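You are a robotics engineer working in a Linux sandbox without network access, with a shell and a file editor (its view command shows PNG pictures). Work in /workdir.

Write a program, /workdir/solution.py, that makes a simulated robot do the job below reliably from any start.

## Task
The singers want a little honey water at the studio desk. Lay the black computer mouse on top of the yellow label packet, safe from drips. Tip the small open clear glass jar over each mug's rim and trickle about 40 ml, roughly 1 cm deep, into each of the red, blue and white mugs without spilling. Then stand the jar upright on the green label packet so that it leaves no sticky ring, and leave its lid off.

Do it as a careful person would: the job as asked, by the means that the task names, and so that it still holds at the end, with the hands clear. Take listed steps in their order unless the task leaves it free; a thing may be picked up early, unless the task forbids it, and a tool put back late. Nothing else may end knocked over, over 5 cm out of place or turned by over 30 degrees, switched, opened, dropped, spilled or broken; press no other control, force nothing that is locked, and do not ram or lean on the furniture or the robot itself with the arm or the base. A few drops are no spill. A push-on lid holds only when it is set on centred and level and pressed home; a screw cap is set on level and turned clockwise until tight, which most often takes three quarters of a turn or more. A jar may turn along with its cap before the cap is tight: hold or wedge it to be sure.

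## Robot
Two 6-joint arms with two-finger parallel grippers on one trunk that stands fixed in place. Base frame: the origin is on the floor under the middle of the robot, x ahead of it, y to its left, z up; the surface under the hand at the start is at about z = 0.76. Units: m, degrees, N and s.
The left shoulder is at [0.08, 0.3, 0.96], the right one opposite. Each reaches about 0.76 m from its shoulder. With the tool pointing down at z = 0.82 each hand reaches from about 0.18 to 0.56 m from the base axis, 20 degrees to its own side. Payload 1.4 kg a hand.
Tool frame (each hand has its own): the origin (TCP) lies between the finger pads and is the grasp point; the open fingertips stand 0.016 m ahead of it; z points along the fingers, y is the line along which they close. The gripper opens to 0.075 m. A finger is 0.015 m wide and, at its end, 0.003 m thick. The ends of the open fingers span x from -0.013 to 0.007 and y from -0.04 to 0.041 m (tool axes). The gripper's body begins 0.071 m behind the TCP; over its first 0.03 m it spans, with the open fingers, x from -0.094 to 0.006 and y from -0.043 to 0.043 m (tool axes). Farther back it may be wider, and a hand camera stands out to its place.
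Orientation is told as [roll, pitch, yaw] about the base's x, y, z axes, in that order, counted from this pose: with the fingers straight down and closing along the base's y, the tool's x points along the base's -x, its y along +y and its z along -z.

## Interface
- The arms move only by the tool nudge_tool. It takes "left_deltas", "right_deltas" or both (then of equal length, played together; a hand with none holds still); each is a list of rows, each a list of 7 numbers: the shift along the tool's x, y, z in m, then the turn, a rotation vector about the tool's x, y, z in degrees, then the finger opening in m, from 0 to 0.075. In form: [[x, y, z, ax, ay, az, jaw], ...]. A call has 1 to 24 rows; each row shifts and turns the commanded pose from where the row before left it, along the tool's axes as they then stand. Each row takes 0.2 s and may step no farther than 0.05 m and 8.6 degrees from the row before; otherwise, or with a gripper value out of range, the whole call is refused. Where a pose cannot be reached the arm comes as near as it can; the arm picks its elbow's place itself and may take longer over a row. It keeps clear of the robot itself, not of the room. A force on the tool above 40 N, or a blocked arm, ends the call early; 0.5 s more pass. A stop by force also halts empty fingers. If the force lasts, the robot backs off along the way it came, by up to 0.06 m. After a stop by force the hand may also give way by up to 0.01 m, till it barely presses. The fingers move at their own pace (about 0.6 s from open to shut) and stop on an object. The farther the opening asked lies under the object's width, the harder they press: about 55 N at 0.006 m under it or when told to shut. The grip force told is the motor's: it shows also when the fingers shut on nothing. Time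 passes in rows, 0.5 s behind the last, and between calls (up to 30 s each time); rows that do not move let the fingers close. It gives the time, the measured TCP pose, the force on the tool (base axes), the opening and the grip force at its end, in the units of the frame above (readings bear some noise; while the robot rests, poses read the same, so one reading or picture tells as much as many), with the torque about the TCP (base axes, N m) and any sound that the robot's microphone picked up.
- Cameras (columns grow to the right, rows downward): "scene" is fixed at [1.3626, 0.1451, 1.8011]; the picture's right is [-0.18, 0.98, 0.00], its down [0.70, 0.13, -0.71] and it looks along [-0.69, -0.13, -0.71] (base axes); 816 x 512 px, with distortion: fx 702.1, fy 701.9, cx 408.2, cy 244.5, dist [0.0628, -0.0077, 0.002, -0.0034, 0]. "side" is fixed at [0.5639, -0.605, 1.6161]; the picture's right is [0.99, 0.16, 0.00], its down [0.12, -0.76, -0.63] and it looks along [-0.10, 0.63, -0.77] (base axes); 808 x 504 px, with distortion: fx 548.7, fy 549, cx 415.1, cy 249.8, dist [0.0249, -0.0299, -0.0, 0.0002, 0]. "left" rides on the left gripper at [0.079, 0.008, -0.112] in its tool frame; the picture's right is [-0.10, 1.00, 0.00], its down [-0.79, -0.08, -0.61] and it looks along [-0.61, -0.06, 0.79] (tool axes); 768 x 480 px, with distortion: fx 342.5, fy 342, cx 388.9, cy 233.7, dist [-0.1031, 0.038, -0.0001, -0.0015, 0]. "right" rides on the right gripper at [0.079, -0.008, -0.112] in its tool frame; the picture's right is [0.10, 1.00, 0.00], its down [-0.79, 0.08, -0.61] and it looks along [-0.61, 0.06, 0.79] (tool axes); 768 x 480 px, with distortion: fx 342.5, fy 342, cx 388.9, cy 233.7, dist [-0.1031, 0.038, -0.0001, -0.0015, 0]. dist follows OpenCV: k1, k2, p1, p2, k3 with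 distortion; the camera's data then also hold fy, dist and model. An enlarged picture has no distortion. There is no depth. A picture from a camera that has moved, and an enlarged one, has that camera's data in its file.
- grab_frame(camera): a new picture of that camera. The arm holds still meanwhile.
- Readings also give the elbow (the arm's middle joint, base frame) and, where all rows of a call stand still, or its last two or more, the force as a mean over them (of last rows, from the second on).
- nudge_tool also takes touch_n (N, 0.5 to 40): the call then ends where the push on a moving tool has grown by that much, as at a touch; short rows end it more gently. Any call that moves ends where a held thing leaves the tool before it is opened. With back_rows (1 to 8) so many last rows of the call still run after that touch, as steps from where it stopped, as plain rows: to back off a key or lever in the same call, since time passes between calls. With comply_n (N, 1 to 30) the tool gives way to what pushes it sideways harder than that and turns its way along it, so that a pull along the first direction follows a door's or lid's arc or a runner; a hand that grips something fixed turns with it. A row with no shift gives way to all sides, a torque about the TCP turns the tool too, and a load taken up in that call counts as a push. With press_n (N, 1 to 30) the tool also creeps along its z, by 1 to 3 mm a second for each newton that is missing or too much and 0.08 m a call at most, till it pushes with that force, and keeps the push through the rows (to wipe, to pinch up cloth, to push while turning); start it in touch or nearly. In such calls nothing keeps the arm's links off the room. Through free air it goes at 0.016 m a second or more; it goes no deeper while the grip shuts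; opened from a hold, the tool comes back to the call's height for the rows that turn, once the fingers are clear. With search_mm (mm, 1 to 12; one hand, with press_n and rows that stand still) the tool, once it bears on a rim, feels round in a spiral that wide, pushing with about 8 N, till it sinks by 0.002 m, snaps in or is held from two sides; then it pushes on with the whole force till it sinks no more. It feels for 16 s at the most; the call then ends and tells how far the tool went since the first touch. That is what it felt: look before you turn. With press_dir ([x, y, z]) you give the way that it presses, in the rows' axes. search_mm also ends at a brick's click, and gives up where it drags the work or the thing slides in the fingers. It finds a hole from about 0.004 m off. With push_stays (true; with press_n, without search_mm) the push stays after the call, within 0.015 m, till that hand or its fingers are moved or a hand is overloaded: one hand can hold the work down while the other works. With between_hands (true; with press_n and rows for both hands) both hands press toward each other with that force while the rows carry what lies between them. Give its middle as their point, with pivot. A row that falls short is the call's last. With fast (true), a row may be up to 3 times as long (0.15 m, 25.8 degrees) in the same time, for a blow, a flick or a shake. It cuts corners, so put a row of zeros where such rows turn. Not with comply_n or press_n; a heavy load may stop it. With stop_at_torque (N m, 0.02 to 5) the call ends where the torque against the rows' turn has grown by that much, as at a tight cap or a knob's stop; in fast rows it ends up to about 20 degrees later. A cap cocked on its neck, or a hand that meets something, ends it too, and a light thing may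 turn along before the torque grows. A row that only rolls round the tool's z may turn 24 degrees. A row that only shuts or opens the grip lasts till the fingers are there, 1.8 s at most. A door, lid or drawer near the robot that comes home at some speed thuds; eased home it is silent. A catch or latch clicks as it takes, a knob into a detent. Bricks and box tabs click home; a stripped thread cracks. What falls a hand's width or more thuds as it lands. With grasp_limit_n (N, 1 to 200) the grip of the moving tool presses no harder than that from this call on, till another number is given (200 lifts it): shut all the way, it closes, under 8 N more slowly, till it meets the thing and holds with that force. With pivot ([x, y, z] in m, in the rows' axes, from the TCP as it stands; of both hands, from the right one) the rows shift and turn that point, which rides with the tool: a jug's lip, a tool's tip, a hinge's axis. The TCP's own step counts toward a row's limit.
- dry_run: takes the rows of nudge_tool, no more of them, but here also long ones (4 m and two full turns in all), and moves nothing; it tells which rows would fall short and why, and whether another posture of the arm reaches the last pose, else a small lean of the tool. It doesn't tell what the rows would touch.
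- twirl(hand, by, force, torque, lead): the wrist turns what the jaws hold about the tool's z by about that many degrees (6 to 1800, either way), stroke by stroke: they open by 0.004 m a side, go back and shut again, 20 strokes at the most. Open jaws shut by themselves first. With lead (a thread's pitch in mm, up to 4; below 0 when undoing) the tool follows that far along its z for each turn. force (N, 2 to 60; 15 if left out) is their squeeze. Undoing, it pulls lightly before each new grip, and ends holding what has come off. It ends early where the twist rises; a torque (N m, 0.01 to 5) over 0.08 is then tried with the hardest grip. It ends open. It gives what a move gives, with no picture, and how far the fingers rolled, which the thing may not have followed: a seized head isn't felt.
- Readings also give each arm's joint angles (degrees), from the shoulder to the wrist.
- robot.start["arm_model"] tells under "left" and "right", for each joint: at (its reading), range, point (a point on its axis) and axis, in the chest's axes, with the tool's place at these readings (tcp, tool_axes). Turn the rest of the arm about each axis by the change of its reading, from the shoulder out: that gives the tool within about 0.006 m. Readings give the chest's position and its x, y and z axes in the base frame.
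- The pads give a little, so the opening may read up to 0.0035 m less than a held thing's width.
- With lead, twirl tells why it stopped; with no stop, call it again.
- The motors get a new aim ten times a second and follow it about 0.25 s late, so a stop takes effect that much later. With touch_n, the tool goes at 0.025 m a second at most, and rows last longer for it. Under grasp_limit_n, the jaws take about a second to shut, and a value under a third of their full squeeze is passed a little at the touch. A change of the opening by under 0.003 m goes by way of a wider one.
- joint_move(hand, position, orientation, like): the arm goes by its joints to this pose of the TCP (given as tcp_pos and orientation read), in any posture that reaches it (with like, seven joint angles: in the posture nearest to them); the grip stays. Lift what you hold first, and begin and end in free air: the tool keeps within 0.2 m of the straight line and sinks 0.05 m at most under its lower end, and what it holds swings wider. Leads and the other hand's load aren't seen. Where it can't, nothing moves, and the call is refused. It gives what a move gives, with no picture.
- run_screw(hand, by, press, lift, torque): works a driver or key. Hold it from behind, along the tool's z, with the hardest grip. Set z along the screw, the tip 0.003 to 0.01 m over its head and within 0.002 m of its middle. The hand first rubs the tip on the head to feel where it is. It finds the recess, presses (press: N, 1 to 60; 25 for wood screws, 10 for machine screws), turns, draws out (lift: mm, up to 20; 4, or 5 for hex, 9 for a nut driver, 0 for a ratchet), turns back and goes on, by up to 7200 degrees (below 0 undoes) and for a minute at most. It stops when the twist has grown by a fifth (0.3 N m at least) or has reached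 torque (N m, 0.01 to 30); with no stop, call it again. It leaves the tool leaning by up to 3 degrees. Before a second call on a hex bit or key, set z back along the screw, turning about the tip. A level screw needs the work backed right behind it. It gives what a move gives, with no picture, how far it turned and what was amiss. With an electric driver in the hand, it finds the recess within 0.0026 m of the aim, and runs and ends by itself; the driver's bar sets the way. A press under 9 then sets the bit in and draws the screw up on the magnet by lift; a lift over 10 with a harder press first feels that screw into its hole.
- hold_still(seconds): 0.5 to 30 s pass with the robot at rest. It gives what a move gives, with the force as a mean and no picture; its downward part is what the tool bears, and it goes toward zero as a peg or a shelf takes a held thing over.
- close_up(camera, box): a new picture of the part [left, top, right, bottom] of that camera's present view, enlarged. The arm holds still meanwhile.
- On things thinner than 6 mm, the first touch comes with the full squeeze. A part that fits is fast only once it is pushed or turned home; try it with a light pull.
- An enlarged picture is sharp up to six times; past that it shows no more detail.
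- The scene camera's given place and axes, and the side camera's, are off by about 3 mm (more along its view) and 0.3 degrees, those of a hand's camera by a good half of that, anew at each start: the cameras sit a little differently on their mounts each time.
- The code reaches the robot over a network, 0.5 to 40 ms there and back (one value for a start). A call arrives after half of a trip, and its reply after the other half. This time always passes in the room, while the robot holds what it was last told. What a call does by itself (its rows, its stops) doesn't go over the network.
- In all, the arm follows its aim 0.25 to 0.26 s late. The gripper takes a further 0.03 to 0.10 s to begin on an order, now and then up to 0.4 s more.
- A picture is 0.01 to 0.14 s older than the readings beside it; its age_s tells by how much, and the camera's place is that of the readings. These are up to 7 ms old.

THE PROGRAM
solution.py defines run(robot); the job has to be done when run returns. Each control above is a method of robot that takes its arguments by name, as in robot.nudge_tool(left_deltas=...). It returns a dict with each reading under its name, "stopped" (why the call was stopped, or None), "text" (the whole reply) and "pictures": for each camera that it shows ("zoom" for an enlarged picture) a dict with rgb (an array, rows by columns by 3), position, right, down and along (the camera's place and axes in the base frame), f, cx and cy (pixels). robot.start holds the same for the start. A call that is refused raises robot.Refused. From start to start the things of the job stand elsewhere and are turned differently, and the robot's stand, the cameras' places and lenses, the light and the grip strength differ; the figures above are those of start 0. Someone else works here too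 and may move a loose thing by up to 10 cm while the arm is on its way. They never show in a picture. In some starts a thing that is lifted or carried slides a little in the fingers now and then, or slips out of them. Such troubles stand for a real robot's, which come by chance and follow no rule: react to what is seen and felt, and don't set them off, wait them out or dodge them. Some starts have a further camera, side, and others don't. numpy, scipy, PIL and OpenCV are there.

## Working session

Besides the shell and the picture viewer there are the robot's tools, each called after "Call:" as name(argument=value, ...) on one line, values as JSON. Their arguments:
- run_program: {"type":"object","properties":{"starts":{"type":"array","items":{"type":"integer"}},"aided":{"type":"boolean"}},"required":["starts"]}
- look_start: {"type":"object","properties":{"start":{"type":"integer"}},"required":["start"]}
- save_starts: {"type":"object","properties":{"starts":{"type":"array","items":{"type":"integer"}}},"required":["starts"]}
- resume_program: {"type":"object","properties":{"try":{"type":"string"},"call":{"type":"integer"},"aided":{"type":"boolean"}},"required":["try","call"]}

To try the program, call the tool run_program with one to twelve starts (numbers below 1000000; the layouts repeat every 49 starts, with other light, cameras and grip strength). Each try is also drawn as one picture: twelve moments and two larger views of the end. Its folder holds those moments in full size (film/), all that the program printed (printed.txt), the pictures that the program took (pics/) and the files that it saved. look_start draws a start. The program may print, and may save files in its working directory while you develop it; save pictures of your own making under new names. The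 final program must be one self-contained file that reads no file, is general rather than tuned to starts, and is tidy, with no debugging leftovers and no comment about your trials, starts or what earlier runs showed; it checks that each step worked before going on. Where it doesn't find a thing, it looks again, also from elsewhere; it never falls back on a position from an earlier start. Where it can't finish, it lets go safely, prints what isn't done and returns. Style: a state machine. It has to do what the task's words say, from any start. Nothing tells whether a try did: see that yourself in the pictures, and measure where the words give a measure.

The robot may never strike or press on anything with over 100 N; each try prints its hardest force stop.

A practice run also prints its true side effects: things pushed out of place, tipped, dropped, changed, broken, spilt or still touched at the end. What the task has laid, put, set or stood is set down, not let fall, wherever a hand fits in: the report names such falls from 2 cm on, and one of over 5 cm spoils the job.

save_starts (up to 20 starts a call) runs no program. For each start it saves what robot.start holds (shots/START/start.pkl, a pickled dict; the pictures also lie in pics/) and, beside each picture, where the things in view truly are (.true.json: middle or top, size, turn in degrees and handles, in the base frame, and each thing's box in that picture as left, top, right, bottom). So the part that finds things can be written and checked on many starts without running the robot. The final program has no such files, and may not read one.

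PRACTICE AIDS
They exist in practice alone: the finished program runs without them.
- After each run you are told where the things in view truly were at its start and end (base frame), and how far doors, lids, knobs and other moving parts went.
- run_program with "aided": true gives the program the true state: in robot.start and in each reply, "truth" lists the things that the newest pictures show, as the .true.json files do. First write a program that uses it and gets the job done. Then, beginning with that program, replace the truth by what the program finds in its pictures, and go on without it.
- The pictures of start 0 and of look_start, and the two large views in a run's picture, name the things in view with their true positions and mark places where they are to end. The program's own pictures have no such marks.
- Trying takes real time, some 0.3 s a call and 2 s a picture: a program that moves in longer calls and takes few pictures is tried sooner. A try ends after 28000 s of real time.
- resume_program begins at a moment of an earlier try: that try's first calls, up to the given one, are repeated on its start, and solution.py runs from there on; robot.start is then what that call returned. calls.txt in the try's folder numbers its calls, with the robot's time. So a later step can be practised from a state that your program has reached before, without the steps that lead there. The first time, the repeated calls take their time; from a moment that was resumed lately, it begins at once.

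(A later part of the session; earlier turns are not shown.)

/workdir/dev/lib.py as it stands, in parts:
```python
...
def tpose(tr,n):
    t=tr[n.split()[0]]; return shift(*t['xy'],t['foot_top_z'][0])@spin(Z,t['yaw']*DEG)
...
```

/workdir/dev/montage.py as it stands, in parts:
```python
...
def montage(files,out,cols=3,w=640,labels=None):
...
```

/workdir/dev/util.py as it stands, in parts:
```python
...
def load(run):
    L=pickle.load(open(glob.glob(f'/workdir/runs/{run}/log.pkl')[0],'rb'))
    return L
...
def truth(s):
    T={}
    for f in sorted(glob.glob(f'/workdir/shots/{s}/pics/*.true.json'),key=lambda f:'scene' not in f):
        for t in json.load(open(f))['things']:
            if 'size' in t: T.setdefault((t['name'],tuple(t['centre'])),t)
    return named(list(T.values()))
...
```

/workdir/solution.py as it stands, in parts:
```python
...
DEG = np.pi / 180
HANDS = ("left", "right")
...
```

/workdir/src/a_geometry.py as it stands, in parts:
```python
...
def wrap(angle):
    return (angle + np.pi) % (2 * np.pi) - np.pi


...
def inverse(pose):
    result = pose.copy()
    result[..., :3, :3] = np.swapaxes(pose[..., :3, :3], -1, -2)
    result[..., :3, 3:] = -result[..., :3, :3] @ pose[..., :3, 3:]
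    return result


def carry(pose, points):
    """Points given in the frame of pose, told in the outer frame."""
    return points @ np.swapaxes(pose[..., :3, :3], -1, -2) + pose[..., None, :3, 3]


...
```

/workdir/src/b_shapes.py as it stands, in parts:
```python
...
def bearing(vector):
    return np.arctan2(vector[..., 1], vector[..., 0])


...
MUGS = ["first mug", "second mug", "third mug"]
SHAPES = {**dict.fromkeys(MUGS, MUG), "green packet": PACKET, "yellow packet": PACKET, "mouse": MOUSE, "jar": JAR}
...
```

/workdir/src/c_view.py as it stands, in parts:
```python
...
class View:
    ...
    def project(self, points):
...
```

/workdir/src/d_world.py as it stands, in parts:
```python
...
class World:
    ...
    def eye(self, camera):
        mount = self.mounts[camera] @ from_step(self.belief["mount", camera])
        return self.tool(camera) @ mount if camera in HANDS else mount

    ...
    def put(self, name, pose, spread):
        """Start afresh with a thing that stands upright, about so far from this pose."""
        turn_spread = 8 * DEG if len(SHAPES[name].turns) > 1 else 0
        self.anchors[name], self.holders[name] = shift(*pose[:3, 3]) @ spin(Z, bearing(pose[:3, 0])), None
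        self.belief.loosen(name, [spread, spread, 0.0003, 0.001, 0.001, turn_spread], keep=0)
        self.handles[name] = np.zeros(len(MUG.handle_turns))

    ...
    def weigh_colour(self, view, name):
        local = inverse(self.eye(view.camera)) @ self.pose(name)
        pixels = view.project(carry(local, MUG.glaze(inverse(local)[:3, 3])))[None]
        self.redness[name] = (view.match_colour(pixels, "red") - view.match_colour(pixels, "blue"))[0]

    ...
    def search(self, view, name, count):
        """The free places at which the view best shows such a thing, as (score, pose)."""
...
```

```bash
cd /workdir && cat dev/lib.py dev/util.py dev/t7.py dev/t5.py dev/t6.py dev/tab2.py dev/montage.py; python3 dev/tab2.py | head -45
```

```text
import sys,os,time
os.environ['OPENBLAS_NUM_THREADS']='1'
sys.path.insert(0,'/workdir/dev')
from util import *; from montage import montage
for _f in sorted(glob.glob('/workdir/src/*.py')): exec(compile(open(_f).read(),_f,'exec'))
np.set_printoptions(precision=2,suppress=True,linewidth=190)
def tpose(tr,n):
    t=tr[n.split()[0]]; return shift(*t['xy'],t['foot_top_z'][0])@spin(Z,t['yaw']*DEG)
def overlay(w,v,sup=None):
    im=gam(v.rgb)
    for s in w.sightings(v,list(w.anchors)+[h for h in HANDS if h==v.camera]):
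        dots(im,s.pixels,(0,255,0) if not sup or sup.get(s.name,1)>SEEN else (0,0,255),1.2)
        if sup and s.name in sup: cv2.putText(im,'%.2f'%sup[s.name],tuple(int(x) for x in s.pixels.mean(0)),0,.6,(255,0,255),2)
    return im
import pickle,cv2,numpy as np,glob,json
def load(run):
    L=pickle.load(open(glob.glob(f'/workdir/runs/{run}/log.pkl')[0],'rb'))
    return L
def dec(p):
    p=dict(p); p['rgb']=cv2.imdecode(p['jpg'],1)[...,::-1].copy(); return p
def pic(L,i): return dec(list(L[i][2]['pictures'].values())[0])
def gam(rgb,g=.6): return np.ascontiguousarray((255*(rgb[...,::-1]/255.)**g).astype(np.uint8))
def poly(im,uv,col=(0,255,0),closed=True):
    uv=np.asarray(uv); 
    if np.all(np.isfinite(uv)) and np.abs(uv).max()<1e5: cv2.polylines(im,[np.round(uv*16).astype(np.int32)],closed,col,1,cv2.LINE_AA,4)
def dots(im,uv,col=(0,255,0),r=1):
    for u in uv:
        if np.all(np.isfinite(u)) and np.abs(u).max()<1e4: cv2.circle(im,(int(round(u[0]*16)),int(round(u[1]*16))),int(r*16),col,-1,cv2.LINE_AA,4)
def truth(s):
    T={}
    for f in sorted(glob.glob(f'/workdir/shots/{s}/pics/*.true.json'),key=lambda f:'scene' not in f):
        for t in json.load(open(f))['things']:
            if 'size' in t: T.setdefault((t['name'],tuple(t['centre'])),t)
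    return named(list(T.values()))
def named(T):
    g=lambda n:[t for t in T if t['name']==n]
    o={'mouse':g('computer mouse')[0],'jar':g('honey jar')[0]}
    o.update(zip(['yellow','green'],g('label packet'))); o.update(zip(['red','blue','white'],g('mug')))
    if g('lid'): o['lid']=g('lid')[0]
    for k,t in o.items():
        c=np.array(t['centre'][:2]); a=np.radians(t['yaw'])
        if k in('red','blue','white'): c=c-0.019*np.array([np.cos(a),np.sin(a)])
        t['xy']=c
    return o
from lib import *
def true_world(s):
    st=pickle.load(open(f'shots/{s}/start.pkl','rb')); tr=truth(s); w=World(st)
    for n,k in zip(SHAPES,['red','blue','white','green','yellow','mouse','jar']):
        w.put(n,tpose(tr,k),.001); w.handles[n][0]=1; w.redness[n]={'red':1,'blue':-1}.get(k,0)
    return w,st,tr
def piano(s):
    for f in glob.glob(f'shots/{s}/pics/*.true.json'):
        for t in json.load(open(f))['things']:
            if t['name']=='keyboard e five key':
                a=np.array(t['axis']); return shift(*t['centre'][:2],.76)@spin(Z,bearing(a)+np.pi/2)
if __name__=='__main__':
  for s in eval(sys.argv[1]):
    w,st,tr=true_world(s); P=Planner(w); t=time.time(); c,h,g=P.mouse_grip(); o=f'{s} M {c:.1f}'
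    if h:
        c2,spot=P.setting(h,'mouse',g); T=w.pose('mouse')@g; K=piano(s); C,r=w.arm_balls(h,np.array([T,T@shift(z=-BACK)]),OPEN)
        gap=(box_distance(carry(inverse(K),C),(-.075,-.16,0),(.2,.8,.05))-r).min()*1000 if K is not None else np.nan
        o+=f' {h[0]} dip {np.arcsin(-g[2,2])/DEG:.0f} roll {np.arcsin(g[2,1])/DEG:.0f} skew {np.arcsin(g[1,1])/DEG:.0f} set {c2:.1f} @{bearing(spot[:3,0])/DEG:.0f} piano {gap:.0f}'
        w.put('mouse',w.pose('yellow packet')@spot,.001)
    c,h,g,n=P.jar_grip(MUGS,160); c2,spot=P.setting(h,'jar',g)
    o+=f' | J {c:.1f} {h[0]} n{n} z{g[2,3]*1000-2:.0f} take {P.site_costs(h,"jar",w.pose("jar"),g[None])[0]:.1f} set {c2:.1f} '
    for k in range(n): c,p=P.pouring(h,MUGS[k],g,160-40*k); o+=f'({c:.1f} {p.side:+d} {p.forward/DEG:.0f} {p.heading/DEG:.0f} {p.short*1000:.0f})'
    print(o,'%.0fs'%(time.time()-t),flush=True)
from lib import *
import copy
rng=np.random.default_rng(0); R=[]
for run in sys.argv[2:]:
    L=load(run); st=dict(L[0][2]); st['pictures']={c:dec(p) for c,p in st['pictures'].items()}
    w=World(st); tr=truth(int(run.split('start')[1])%49)
    for n in SHAPES: w.put(n,tpose(tr,n),[2e-3,2e-3,2e-4,1e-3,1e-3,.02])
    for i,(n,k,r) in enumerate(L[1:],1):
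        if 'left_tcp_pos' in r:
            w.take_readings(r); ld=r.get('dbg',{}).get('load')
            if ld and 'right_deltas' in k: w.weights['right'],w.load_points['right']=ld
            if r['right_opening']<.072 and run>'006': w.forget('jar')
        if n=='grab_frame' or n=='close_up' and run<'006':
            v=View(k['camera'],pic(L,i)); kind=('hand' if v.camera in HANDS else 'fix')+n[0]
            S=[s.name for s in w.sightings(v,list(w.anchors))]
            for g in rng.permutation(S)[:2]:
                m,c,A=w.belief.mean.copy(),w.belief.cov.copy(),w.anchors[g]; a=rng.uniform(0,7); d=rng.uniform(.03,.1)
                w.anchors[g]=shift(d*np.cos(a),d*np.sin(a))@A; sup=w.observe(v)
                if g in sup: R.append((0,kind,g,sup[g],*w.extra[g],w.surprise,run,i))
                w.belief.mean,w.belief.cov,w.anchors[g]=m,c,A
            sup=w.observe(v)
            for g in sup: R.append((1,kind,g,sup[g],*w.extra[g],w.surprise,run,i))
pickle.dump(R,open(f'out/ghost{sys.argv[1]}.pkl','wb'))
from lib import *
for run in sys.argv[1:]:
    L=load(run); st=dict(L[0][2]); st['pictures']={c:dec(p) for c,p in st['pictures'].items()}
    w=World(st); tr=truth(int(run.split('start')[1])%49); D=[]; hist={h:[w.joints[h]] for h in HANDS}
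    for n in SHAPES: w.put(n,tpose(tr,n),[5e-4,5e-4,2e-4,1e-3,1e-3,.006])
    for i,(n,k,r) in enumerate(L[1:],1):
        if 'left_tcp_pos' in r:
            w.take_readings(r); ld=r.get('dbg',{}).get('load')
            for h in HANDS: hist[h].append(w.joints[h])
            if ld and 'right_deltas' in k: w.weights['right'],w.load_points['right']=ld
            if r['right_opening']<.072 and run>'006': w.forget('jar')
        if n=='grab_frame' and k['camera'] in HANDS:
            h=k['camera']; v=View(h,pic(L,i)); w.belief.loosen(('play',h),np.full(6,.8*DEG)); sup=w.observe(v); good=[g for g in sup if sup[g]>.7]
            if len(good)<2: continue
            m,c=w.belief.mean.copy(),w.belief.cov.copy()
            w.belief.loosen(('play',h),np.full(6,8*DEG)); w.refine(v,good,m.copy(),w.belief.cov,(.003,.0015))
            S=np.zeros((6,len(m)))
            for key,f in(('offset',1),('play',1),('flex',w.torques(h,w.joints[h]))): S[:,w.belief.slots[key,h]]=np.eye(6)*f
            D.append(dict(h=h,i=i,q=w.joints[h],e=w.joint_errors(h,w.joints[h]),C=S@w.belief.cov@S.T,hist=np.array(hist[h]),tau=w.torques(h,w.joints[h]),g=w.chains[h].levers(w.joints[h],np.array([-.03,0,-.09]))))
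            w.belief.mean,w.belief.cov=m,c
    pickle.dump(D,open(f'out/je_{run}.pkl','wb'))
from lib import *
for s in range(36):
    tr=truth(s)
    print(s,' '.join('%s(%.2f,%.2f,%d)'%(k[0],*tr[k]['xy'],tr[k]['yaw']) for k in('mouse','yellow','jar','red','blue','white','green')), 'lid',np.round(tr['lid']['xy'],2) if 'lid' in tr else None)
st=pickle.load(open('shots/0/start.pkl','rb')); w=World(st)
for h in HANDS: print(w.chains[h].foot,w.chains[h].lengths,w.chains[h].wrist,(w.chains[h].limits/DEG).T)
print(json.load(open(glob.glob('shots/0/pics/*scene*.true.json')[0])))
import sys,cv2,numpy as np
def montage(files,out,cols=3,w=640,labels=None):
    ims=[]
    for i,f in enumerate(files):
        im=cv2.imread(f) if isinstance(f,str) else f
        if im is None: im=np.zeros((400,640,3),np.uint8)
        h=int(round(w*0.625))
        s=min(w/im.shape[1],h/im.shape[0])
        r=cv2.resize(im,None,fx=s,fy=s,interpolation=cv2.INTER_AREA if s<1 else cv2.INTER_CUBIC)[:h,:w]
        c=np.zeros((h,w,3),np.uint8); c[:r.shape[0],:r.shape[1]]=r
        t=labels[i] if labels else (f[-30:] if isinstance(f,str) else str(i))
        cv2.putText(c,str(t),(4,16),0,0.5,(0,255,255),1)
        ims.append(c)
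    while len(ims)%cols: ims.append(np.zeros_like(ims[0]))
    cv2.imwrite(out,np.vstack([np.hstack(ims[i:i+cols]) for i in range(0,len(ims),cols)]))
if __name__=='__main__':
    montage(sys.argv[4:],sys.argv[1],int(sys.argv[2]),int(sys.argv[3]))
0 m(0.42,0.27,-49) y(0.40,0.06,-94) j(0.51,-0.11,4) r(0.54,0.07,-8) b(0.62,-0.26,74) w(0.44,-0.29,121) g(0.71,-0.01,-54) lid [ 0.65 -0.35]
1 m(0.59,0.08,2) y(0.46,0.09,-158) j(0.40,-0.09,-176) r(0.68,0.05,92) b(0.65,-0.23,-179) w(0.52,-0.33,-12) g(0.59,-0.07,-3) lid [ 0.65 -0.35]
2 m(0.42,0.25,59) y(0.46,0.11,-3) j(0.40,-0.04,166) r(0.67,0.10,-50) b(0.64,-0.18,161) w(0.45,-0.27,-4) g(0.54,-0.07,172) lid [ 0.6 -0.3]
3 m(0.47,0.20,-170) y(0.41,0.06,-177) j(0.42,-0.04,12) r(0.62,0.07,-80) b(0.71,-0.17,-95) w(0.43,-0.21,5) g(0.61,-0.07,9) lid [ 0.65 -0.35]
4 m(0.56,0.31,-104) y(0.38,0.12,-16) j(0.41,-0.05,-115) r(0.62,0.13,-166) b(0.55,-0.16,105) w(0.45,-0.29,-2) g(0.60,-0.01,-8) lid [ 0.6 -0.3]
5 m(0.61,0.22,-96) y(0.39,0.15,74) j(0.51,0.08,-178) r(0.72,0.06,101) b(0.57,-0.16,21) w(0.46,-0.14,-122) g(0.59,-0.01,0) lid [ 0.65 -0.3 ]
6 m(0.53,0.21,113) y(0.38,0.07,-93) j(0.45,-0.09,162) r(0.71,0.04,93) b(0.60,-0.12,-85) w(0.40,-0.28,71) g(0.58,0.04,-99) lid [ 0.65 -0.35]
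7 m(0.41,0.21,89) y(0.45,0.09,138) j(0.37,-0.06,-99) r(0.68,0.07,-178) b(0.64,-0.15,1) w(0.48,-0.17,-85) g(0.58,-0.05,-4) lid [ 0.6  -0.35]
8 m(0.59,0.24,4) y(0.38,0.08,-16) j(0.36,-0.05,-33) r(0.65,0.07,-170) b(0.64,-0.22,154) w(0.46,-0.21,-145) g(0.56,-0.06,132) lid [ 0.6  -0.35]
9 m(0.48,0.29,-87) y(0.40,0.14,168) j(0.45,-0.03,-139) r(0.55,0.14,-63) b(0.66,-0.11,-32) w(0.39,-0.16,166) g(0.55,-0.10,-84) lid [ 0.6 -0.3]
10 m(0.55,0.24,-128) y(0.47,0.09,178) j(0.41,-0.06,24) r(0.71,0.03,85) b(0.62,-0.18,10) w(0.42,-0.29,-175) g(0.59,0.05,95) lid [ 0.65 -0.35]
11 m(0.48,0.22,-66) y(0.36,0.07,43) j(0.34,-0.11,-132) r(0.57,0.05,164) b(0.60,-0.25,15) w(0.45,-0.26,-142) g(0.57,-0.06,23) lid [ 0.6  -0.35]
12 m(0.34,0.53,19) y(0.29,0.28,73) j(0.40,0.18,-95) r(0.50,0.42,117) b(0.61,0.23,97) w(0.53,0.07,87) g(0.41,0.35,131) lid None
13 m(0.16,0.51,122) y(0.25,0.39,-40) j(0.34,0.28,-150) r(0.37,0.51,141) b(0.60,0.34,-34) w(0.55,0.07,162) g(0.48,0.37,41) lid None
14 m(0.51,0.19,-9) y(0.54,0.07,169) j(0.47,-0.03,44) r(0.70,0.07,-33) b(0.65,-0.25,5) w(0.50,-0.29,-121) g(0.59,-0.06,0) lid [ 0.65 -0.35]
15 m(0.62,0.28,8) y(0.43,0.05,99) j(0.57,0.00,140) r(0.77,-0.03,-67) b(0.76,-0.27,-4) w(0.57,-0.37,-70) g(0.60,-0.21,-78) lid [ 0.7 -0.4]
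16 m(0.53,0.31,-144) y(0.42,0.12,-32) j(0.46,-0.05,124) r(0.62,0.10,-129) b(0.63,-0.21,-65) w(0.49,-0.18,-140) g(0.59,-0.06,0) lid [ 0.65 -0.35]
17 m(0.53,0.22,86) y(0.52,0.13,-178) j(0.45,0.00,-130) r(0.77,0.07,-97) b(0.68,-0.12,-5) w(0.59,-0.28,171) g(0.64,-0.01,0) lid [ 0.7 -0.3]
18 m(0.59,0.25,41) y(0.38,0.07,95) j(0.41,-0.10,-37) r(0.71,0.01,-8) b(0.66,-0.23,41) w(0.47,-0.26,-132) g(0.59,0.00,98) lid [ 0.65 -0.35]
19 m(0.68,0.20,-142) y(0.43,0.02,-88) j(0.57,0.05,92) r(0.70,0.08,178) b(0.71,-0.25,154) w(0.51,-0.29,-160) g(0.64,-0.06,0) lid [ 0.7  -0.35]
20 m(0.52,0.22,-95) y(0.47,0.03,47) j(0.42,-0.11,72) r(0.65,0.02,-174) b(0.72,-0.18,-93) w(0.56,-0.37,-168) g(0.60,-0.13,-110) lid [ 0.65 -0.4 ]
21 m(0.66,0.29,117) y(0.51,0.13,174) j(0.57,-0.02,-67) r(0.65,0.11,-31) b(0.76,-0.15,-46) w(0.54,-0.23,-109) g(0.70,-0.02,177) lid [ 0.7 -0.3]
22 m(0.44,0.34,-128) y(0.40,0.12,153) j(0.55,0.12,59) r(0.70,0.11,153) b(0.65,-0.14,104) w(0.46,-0.28,-159) g(0.59,-0.01,0) lid [ 0.65 -0.3 ]
23 m(0.56,0.29,97) y(0.38,0.15,-90) j(0.39,0.02,41) r(0.67,0.03,39) b(0.67,-0.14,89) w(0.44,-0.30,179) g(0.55,0.04,-104) lid [ 0.6 -0.3]
24 m(0.41,0.15,0) y(0.41,0.04,-174) j(0.46,-0.15,-36) r(0.55,0.05,87) b(0.68,-0.25,46) w(0.50,-0.30,-172) g(0.70,-0.07,35) lid [ 0.65 -0.4 ]
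25 m(0.53,0.16,-172) y(0.41,0.05,-73) j(0.44,-0.14,-3) r(0.61,-0.03,179) b(0.72,-0.16,-3) w(0.49,-0.29,-176) g(0.60,-0.14,-3) lid [ 0.65 -0.4 ]
26 m(0.56,0.28,142) y(0.39,0.19,82) j(0.45,0.05,117) r(0.71,0.13,-86) b(0.62,-0.13,-180) w(0.48,-0.23,-143) g(0.59,0.04,0) lid [ 0.65 -0.25]
27 m(0.53,0.22,-47) y(0.36,0.16,-174) j(0.36,0.03,47) r(0.60,-0.04,-11) b(0.61,-0.19,53) w(0.41,-0.18,-16) g(0.48,0.05,169) lid [ 0.6 -0.3]
28 m(0.57,0.23,-177) y(0.40,0.09,111) j(0.55,0.09,75) r(0.68,0.09,3) b(0.71,-0.05,-80) w(0.43,-0.11,162) g(0.55,-0.04,-103) lid [ 0.65 -0.3 ]
29 m(0.50,0.19,98) y(0.42,0.04,-112) j(0.42,-0.15,107) r(0.67,0.01,168) b(0.67,-0.25,2) w(0.50,-0.29,-170) g(0.53,-0.03,-82) lid [ 0.65 -0.4 ]
30 m(0.62,0.23,21) y(0.45,0.11,152) j(0.41,-0.11,-135) r(0.60,0.06,15) b(0.64,-0.22,-165) w(0.50,-0.35,13) g(0.61,-0.06,22) lid [ 0.65 -0.35]
31 m(0.57,0.25,138) y(0.45,0.03,12) j(0.41,-0.16,92) r(0.64,-0.01,12) b(0.72,-0.14,-77) w(0.46,-0.38,140) g(0.61,-0.20,-85) lid [ 0.65 -0.4 ]
32 m(0.56,0.25,-38) y(0.46,0.06,179) j(0.40,-0.10,-94) r(0.62,0.04,102) b(0.67,-0.31,89) w(0.44,-0.26,58) g(0.66,-0.14,93) lid [ 0.65 -0.4 ]
33 m(0.54,0.28,-152) y(0.41,0.10,98) j(0.52,-0.06,15) r(0.53,0.12,-81) b(0.73,-0.17,-96) w(0.45,-0.26,20) g(0.71,-0.01,15) lid [ 0.65 -0.35]
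34 m(0.60,0.10,-80) y(0.44,-0.01,107) j(0.56,-0.05,173) r(0.70,0.00,0) b(0.73,-0.26,107) w(0.52,-0.21,11) g(0.69,-0.11,-19) lid [ 0.7 -0.4]
35 m(0.57,0.28,-10) y(0.40,0.11,-12) j(0.46,-0.02,-54) r(0.69,0.07,-15) b(0.61,-0.18,13) w(0.43,-0.23,42) g(0.68,-0.06,165) lid [ 0.65 -0.35]
[0.06 0.3  0.96] [0.02 0.26 0.25 0.07] [-0.04  0.   -0.17] [[-147.   -177.      8.    -73.23  -87.   -117.  ]
 [ 172.     27.    160.24  100.77   87.    117.  ]]
[ 0.06 -0.3   0.96] [0.02 0.26 0.25 0.07] [-0.04 -0.   -0.17] [[-147.   -177.01    8.    -73.24  -87.   -117.  ]
 [ 172.     26.99  160.25  100.76   87.    117.  ]]
{'time_s': 0.0, 'things': [{'name': 'computer mouse', 'centre': [0.417, 0.274, 0.777], 'size': [0.066, 0.097, 0.035], 'yaw': -49.0, 'tilt': 0, 'foot_top_z': [0.76, 0.795], 'box': [539, 270, 587, 313]}, {'name': 'label packet', 'centre': [0.399, 0.06, 0.77], 'size': [0.11, 0.07, 0.02], 'yaw': -94.0, 'tilt': 0, 'foot_top_z': [0.76, 0.78], 'box': [425, 249, 486, 290]}, {'name': 'honey jar', 'centre': [0.511, -0.108, 0.808], 'size': [0.07, 0.07, 0.096], 'yaw': 4.0, 'tilt': 0, 'foot_top_z': [0.76, 0.856], 'box': [342, 259, 380, 316]}, {'name': 'mug', 'centre': [0.558, 0.071, 0.807], 'size': [0.116, 0.078, 0.095], 'yaw': -8.0, 'tilt': 0, 'foot_top_z': [0.76, 0.855], 'handles': [[0.611, 0.064, 0.815]], 'box': [432, 279, 478, 345]}, {'name': 'mug', 'centre': [0.624, -0.238, 0.807], 'size': [0.116, 0.078, 0.095], 'yaw': 74.0, 'tilt': 0, 'foot_top_z': [0.76, 0.855], 'handles': [[0.639, -0.186, 0.815]], 'box': [240, 286, 303, 352]}, {'name': 'mug', 'centre': [0.434, -0.277, 0.807], 'size': [0.116, 0.078, 0.095], 'yaw': 121.0, 'tilt': 0, 'foot_top_z': [0.76, 0.855], 'handles': [[0.406, -0.231, 0.815]], 'box': [254, 219, 315, 279]}, {'name': 'label packet', 'centre': [0.715, -0.006, 0.77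], 'size': [0.11, 0.07, 0.02], 'yaw': -54.0, 'tilt': 0, 'foot_top_z': [0.76, 0.78], 'box': [355, 368, 431, 430]}, {'name': 'enter key', 'centre': [0.526, 0.444, 0.779], 'handles': [[0.526, 0.444, 0.785]], 'moves': 'slides', 'axis': [0.0, 0.0, -1.0], 'now': -0.0, 'shut_open': [0.0, 0.002], 'box': [651, 335, 666, 357]}, {'name': 'lid', 'centre': [0.65, -0.35, 0.767], 'size': [0.06, 0.059, 0.014], 'yaw': -90.0, 'tilt': 0, 'foot_top_z': [0.76, 0.774], 'box': [197, 327, 232, 356]}, {'name': 'space key', 'centre': [0.493, 0.591, 0.779], 'handles': [[0.493, 0.591, 0.785]], 'moves': 'slides', 'axis': [0.0, 0.0, -1.0], 'now': -0.0, 'shut_open': [0.0, 0.002], 'box': [700, 333, 787, 355]}, {'name': 'computer keyboard', 'centre': [0.535, 0.58, 0.772], 'size': [0.324, 0.132, 0.024], 'yaw': -90.0, 'tilt': 0, 'foot_top_z': [0.76, 0.784], 'box': [641, 320, 842, 415]}, {'name': 'keyboard d five key', 'centre': [0.754, 0.337, 0.8], 'handles': [[0.723, 0.337, 0.807]], 'moves': 'turns', 'axis': [0.0, -1.0, 0.0], 'pivot': [0.915, 0.35, 0.797], 'now': -0.0, 'shut_open': [0.0, 2.0]}, {'name': 'keyboard g five key', 'centre': [0.754, 0.262, 0.8], 'handles': [[0.723, 0.262, 0.807]], 'moves': 'turns', 'axis': [0.0, -1.0, 0.0], 'pivot': [0.915, 0.275, 0.797], 'now': -0.0, 'shut_open': [0.0, 2.0], 'box': [546, 403, 563, 479]}, {'name': 'keyboard a five key', 'centre': [0.754, 0.237, 0.8], 'handles': [[0.723, 0.237, 0.807]], 'moves': 'turns', 'axis': [0.0, -1.0, 0.0], 'pivot': [0.915, 0.25, 0.797], 'now': -0.0, 'shut_open': [0.0, 2.0], 'box': [530, 401, 547, 477]}, {'name': 'keyboard e five key', 'centre': [0.763, 0.31, 0.8], 'handles': [[0.723, 0.312, 0.807]], 'moves': 'turns', 'axis': [0.0, -1.0, 0.0], 'pivot': [0.915, 0.325, 0.797], 'now': -0.0, 'shut_open': [0.0, 2.0], 'box': [578, 408, 587, 435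]}, {'name': 'keyboard f five key', 'centre': [0.763, 0.289, 0.8], 'handles': [[0.723, 0.287, 0.807]], 'moves': 'turns', 'axis': [0.0, -1.0, 0.0], 'pivot': [0.915, 0.3, 0.797], 'now': -0.0, 'shut_open': [0.0, 2.0], 'box': [562, 406, 579, 472]}]}
```

View /workdir/start0/pics/000_scene.png

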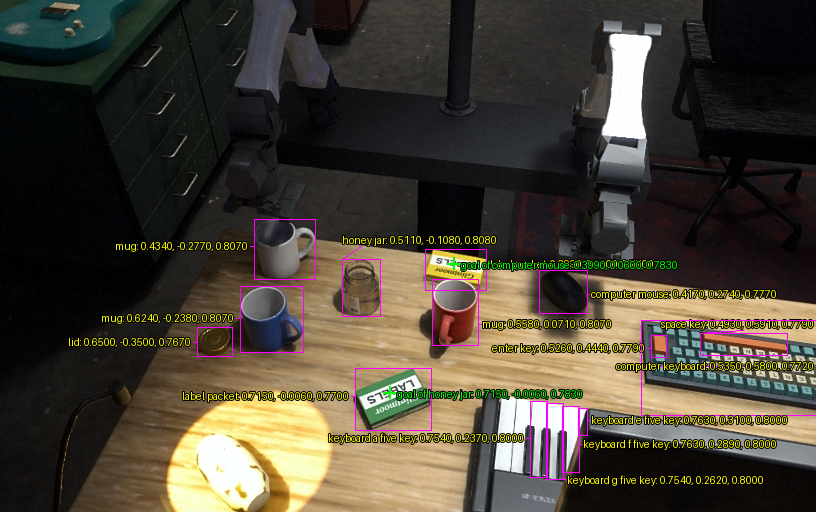

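```bash
cd /workdir && ls runs shots shots/0 shots/0/pics; cat dev/v6.py dev/v7.py; python3 -c "
import json
for t in json.load(open('shots/0/pics/000_scene.true.json')): print(t)" | cut -c1-330
```

```text
runs:
003_start5
004_start1
004_start14
004_start18
005_start20
005_start8
006_start0
007_start0
008_start0
008_start147
008_start196
008_start245
008_start49
008_start98
009_start0
009_start147
009_start196
009_start245
009_start49
009_start98
010_start0
010_start147
010_start196
010_start245
010_start49
010_start98

shots:
0
1
10
11
12
13
14
15
16
17
18
19
2
20
21
22
23
24
25
26
27
28
29
3
30
31
32
33
34
35
4
49
5
50
6
61
62
7
8
9

shots/0:
pics
start.pkl

shots/0/pics:
000_left.json
000_left.png
000_left.true.json
000_right.json
000_right.png
000_right.true.json
000_scene.json
000_scene.png
000_scene.true.json
000_side.json
000_side.png
000_side.true.json
from lib import *
def unroll(v,T,r=.0335,half=1.35):
    near=bearing(inverse(T)[:3,3]); z,a=np.meshgrid(np.arange(.07,-.002,-.0002),near+np.linspace(-half,half,240),indexing='ij')
    im=gam(sample(v.rgb,v.project(carry(T,np.stack([r*np.cos(a),r*np.sin(a),z],-1).reshape(-1,3))).reshape(*z.shape,2)),.7)
    for k in range(0,70,5): y=int((70-k)*5); cv2.line(im,(0,y),(10 if k%10 else 20,y),(0,255,0)); cv2.line(im,(230 if k%10 else 220,y),(240,y),(0,255,0)); k%10 or cv2.putText(im,str(k),(22,y+4),0,.4,(0,255,0))
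    return im
if __name__=='__main__':
  rows=[]
  for ss in((98,49),(0,245)):
    ims=[]
    for s in ss:
      L=load(f'008_start{s}')
      for i in [i for i,(n,k,r) in enumerate(L) if n=='close_up' and k['camera']=='right'][:4]:
        v=View('side',pic(L,i)); d=L[i][2]['dbg']
        st=dict(L[0][2]); st['pictures']={c:dec(p) for c,p in st['pictures'].items()}; w=World(st); w.mounts['side']=d['eye']; w.put('jar',d['poses']['jar'],[1e-3,1e-3,4e-3,.02,.02,1e-4])
        w.hidden=lambda v,p,o=None:~v.covers(v.project(carry(inverse(w.eye('side')),p))); w.observe(v)
        ims.append(unroll(v,inverse(w.eye('side'))@w.pose('jar')))
    rows.append(np.hstack(ims))
  cv2.imwrite('out/m1.png',np.vstack(rows))
from lib import *
from v6 import unroll
run=sys.argv[1]; rows=[]; ims=[]; lb=[]
for d in sorted(glob.glob(f'/workdir/runs/{run}_start*')):
    L=load(os.path.basename(d)); tag=open(d+'/printed.txt').readline().strip()[8:]+' s'+d.split('start')[1]
    row=[]
    for i in [i for i,(n,k,r) in enumerate(L) if n=='close_up' and k['camera']=='right'][:4]:
        v=View('side',pic(L,i)); g=L[i][2]['dbg']
        st=dict(L[0][2]); st['pictures']={c:dec(p) for c,p in st['pictures'].items()}; st['pictures']['side']=st['pictures']['scene']; w=World(st); w.mounts['side']=g['eye']; w.put('jar',g['poses']['jar'],[1e-3,1e-3,4e-3,.02,.02,1e-4])
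        w.hidden=lambda v,p,o=None:~v.covers(v.project(carry(inverse(w.eye('side')),p))); w.observe(v)
        row.append(unroll(v,inverse(w.eye('side'))@w.pose('jar')))
    row=np.hstack(row); cv2.putText(row,tag,(50,20),0,.6,(0,0,255),2); rows.append(row)
    z=[i for i,(n,k,r) in enumerate(L) if n=='close_up' and k['camera']=='scene']
    for a,b in zip(z[:3],z[-3:]):
        A,B=[cv2.GaussianBlur(np.log(pic(L,i)['rgb']+8.),(0,0),2) for i in(a,b)]; D=B-A; D-=np.median(D,(0,1))
        ims.append(np.clip(128+500*D[...,::-1],0,255).astype(np.uint8)); lb.append(tag)
if len(rows)%2: rows.append(rows[0]*0)
cv2.imwrite('out/m1.png',np.vstack([np.hstack(rows[i:i+2]) for i in range(0,len(rows),2)]))
montage(ims,'out/m2.png',6,320,lb)
time_s
things
```

```bash
cd /workdir && sed -i 's/sup.get(s.name,1)>SEEN/sup.get(s.name,1)>(SHAPES[s.name].least_support if s.name in SHAPES else .5)/' dev/lib.py && cat > dev/t8.py <<'E'
from lib import *
K=dict(zip(SHAPES,['red','blue','white','green','yellow','mouse','jar']))
for s in eval(sys.argv[1]):
    st=pickle.load(open(f'shots/{s}/start.pkl','rb')); tr=truth(s); t=time.time()
    for cam in [c for c in st['pictures'] if c not in HANDS][:1]:
        w=World(st); v=w.lenses[cam]; o=f'{s} {cam} '; got={}
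        for n in SHAPES:
            F=w.search(v,n,3); hit=None
            for r,(sc,p) in enumerate(F):
                for k in (['red','blue','white'] if n in MUGS else [K[n]]):
                    if hit is None and np.linalg.norm(p[:2,3]-tr[k]['xy'])<.03: hit=r,k,p
            if hit:
                r,k,p=hit; w.put(n,p,.015); got[n]=k
                dy=wrap(bearing(p[:3,0])-tr[k]['yaw']*DEG)/DEG
                if n=='mouse': dy=(dy+90)%180-90
                o+=f'{k[0]}{"!"*r}{F[r][0]*100:.0f}'+(f'/{F[1][0]*100:.0f}' if len(F)>1 and r==0 and n not in MUGS[:2] else '')+(f'({dy:.0f})' if len(SHAPES[n].turns)>1 else '')+' '
                if n in MUGS: w.weigh_colour(v,n); o=o[:-1]+f'[{w.redness[n]:.1f}] '
            else: o+=f'MISS-{n.split()[0]}{[round(f[0]*100) for f in F]} '
        print(o,'%.0fs'%(time.time()-t),flush=True)
E
(python3 dev/t8.py "range(0,18)" > out/a.txt & python3 dev/t8.py "[*range(18,36),61,62]" > out/b.txt; wait); cat out/a.txt out/b.txt
```

```text
0 scene r75[0.9] b70[-0.7] w60/50[0.0] g84/33(-0) y74/40(-2) m70/52(1) j49/34  14s
1 scene b79[-0.8] w77[0.0] r67/50[0.7] g73/26(-3) y73/41(2) m83/60(-2) j32/30  11s
2 scene b75[-0.6] w71[-0.0] r66/49[0.8] g73/36(2) y77/44(3) m60/60(1) j41/40  14s
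3 scene r71[0.8] b63[-0.2] w59/50[0.0] g75/41(3) y78/36(-3) m81/55(2) j47/39  12s
4 scene b75[-0.7] r70[0.8] w61/44[0.0] g74/33(2) y37/26(4) m79/58(8) j42/34  10s
5 scene r78[0.9] w66[0.0] b65/44[-0.6] g83/41(0) y71/38(-2) m74/72(12) j36/32  9s
6 scene b80[-0.8] w75[0.0] r74/42[0.8] g76/42(3) y56/49(3) m78/57(-5) j43/37  13s
7 scene w75[0.0] r72[0.6] b71/45[-0.8] g77/35(-2) y83/50(0) m72/58(-5) j43/35  14s
8 scene w76[0.0] r73[0.5] b72/39[-0.4] g81/44(0) y81/45(-2) m79/48(-4) j49/37  11s
9 scene b70[-0.1] r58[0.6] w45/44[0.0] g72/36(-0) y77/45(0) m!!45(3) j43/39  13s
10 scene b71[-0.8] w70[0.0] r70/43[0.9] g82/40(1) y77/47(2) m79/62(-4) j49/40  13s
11 scene w79[0.0] b75[-0.9] r71/42[0.9] g68/27(1) y81/46(-1) m75/49(6) j43/32  14s
12 scene w74[0.0] b72[-0.7] r49/41[0.3] g59/34(1) y76/41(-1) m66/56(5) j39/29  14s
13 scene r79[0.6] b71[-0.3] w68/42[0.0] g72/31(1) y75/47(-2) m79/67(-2) j36/33  10s
14 scene w76[0.0] b65[-0.5] r64/41[0.9] g77/32(0) y82/35(-1) m74/58(-3) j47/34  13s
15 scene w78[0.0] r76[0.9] b72/40[-0.7] g77/41(0) y79/47(3) m79/54(4) j45/35  11s
16 scene b80[-0.8] r76[0.8] w74/41[0.0] g83/31(0) y78/49(2) m79/52(0) j46/36  11s
17 scene r64[0.7] b60[-0.2] w47/47[0.0] g80/32(0) y75/40(-2) m78/64(-2) j!48  7s
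18 scene w69[0.0] b65[-0.3] r58/44[0.9] g74/36(-2) y85/48(1) m82/62(-5) j49/29  12s
19 scene r76[0.7] w71[0.0] b70/43[-0.1] g82/35(0) y82/41(-2) m79/48(10) j54/32  11s
20 scene b82[-0.8] r79[0.9] w77/42[0.0] g76/43(2) y80/57(1) m69/56(-1) j40/28  14s
21 scene b71[-0.1] w63[0.0] r56/46[0.8] g67/33(3) y80/48(0) m66/62(-9) j!41  11s
22 scene b76[-0.7] w73[0.0] r64/42[0.8] g83/37(0) y59/50(3) m!62(-4) j55/33  14s
23 scene b80[-0.8] r76[0.8] w65/39[-0.0] g77/42(2) y82/48(0) m79/47(-1) j47/31  14s
24 scene w73[0.0] r70[0.7] b67/48[-0.3] g84/46(1) y82/43(-0) m85/52(0) j51/34  12s
25 scene r79[0.9] w78[0.0] b67/42[-0.7] g77/34(3) y83/48(1) m75/60(4) j52/35  11s
26 scene w77[0.0] b75[-0.5] r71/46[0.7] g79/36(0) y77/45(2) m76/64(2) j47/37  12s
27 scene b77[-0.7] w71[0.0] r70/50[0.9] g82/27(-1) y87/48(-0) m77/61(-1) j43/37  14s
28 scene b72[-0.3] w71[0.0] r61/45[0.9] g79/39(1) y80/43(-3) m80/68(-3) j47/40  11s
29 scene b76[-0.9] r76[0.9] w73/39[0.0] g78/36(-2) y81/49(-2) m76/46(-2) j43/27  14s
30 scene b80[-0.8] r74[0.8] w70/43[-0.0] g78/35(2) y79/48(-2) m79/62(3) j34/31  15s
31 scene b75[-0.2] r60[0.9] w51/42[0.0] g78/37(1) y82/49(0) m72/71(-6) j44/30  12s
32 scene b71[-0.2] r68[0.7] w!52[0.0] g73/40(-3) y80/30(1) m85/48(2) j45/37  11s
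33 scene w79[0.0] r77[0.9] b76/50[-0.6] g77/33(-3) y71/49(-2) m72/56(-4) j50/33  10s
34 scene b69[-0.0] w62[0.0] r59/41[0.9] g80/27(1) y81/42(1) m61/60(8) j44/38  9s
35 scene w75[0.0] b69[-0.9] r69/38[0.6] g75/37(3) y82/50(-0) m78/59(-2) j51/38  10s
61 scene b68[-0.6] w67[0.0] r65/48[0.6] g74/37(1) y72/46(-1) m81/51(5) j36/31  8s
62 scene b74[-0.2] w68[0.0] r66/38[0.7] g48/26(1) y72/43(4) m73/69(-2) j41/31  8s
```

```bash
cd /workdir && cat > dev/v9.py <<'E'
from lib import *
ims=[];lb=[]
for s in (34,9,19,21,17,32):
    st=pickle.load(open(f'shots/{s}/start.pkl','rb')); tr=truth(s); w=World(st)
    for cam in (w.fixed*2)[:2]:
      for k in('blue','white'):
        v=w.lenses[cam]; u=v.project(carry(inverse(w.eye(cam))@tpose(tr,k),np.array([[0,0,.05]])))[0]
        ims.append(cv2.getRectSubPix(np.uint8(v.rgb[...,::-1]),(144,90),tuple(map(float,u)))); lb.append(f'{s} {cam} {k}')
montage(ims,'out/m1.png',4,320,lb)
E
python3 dev/v9.py
```

```text
(no output)
```

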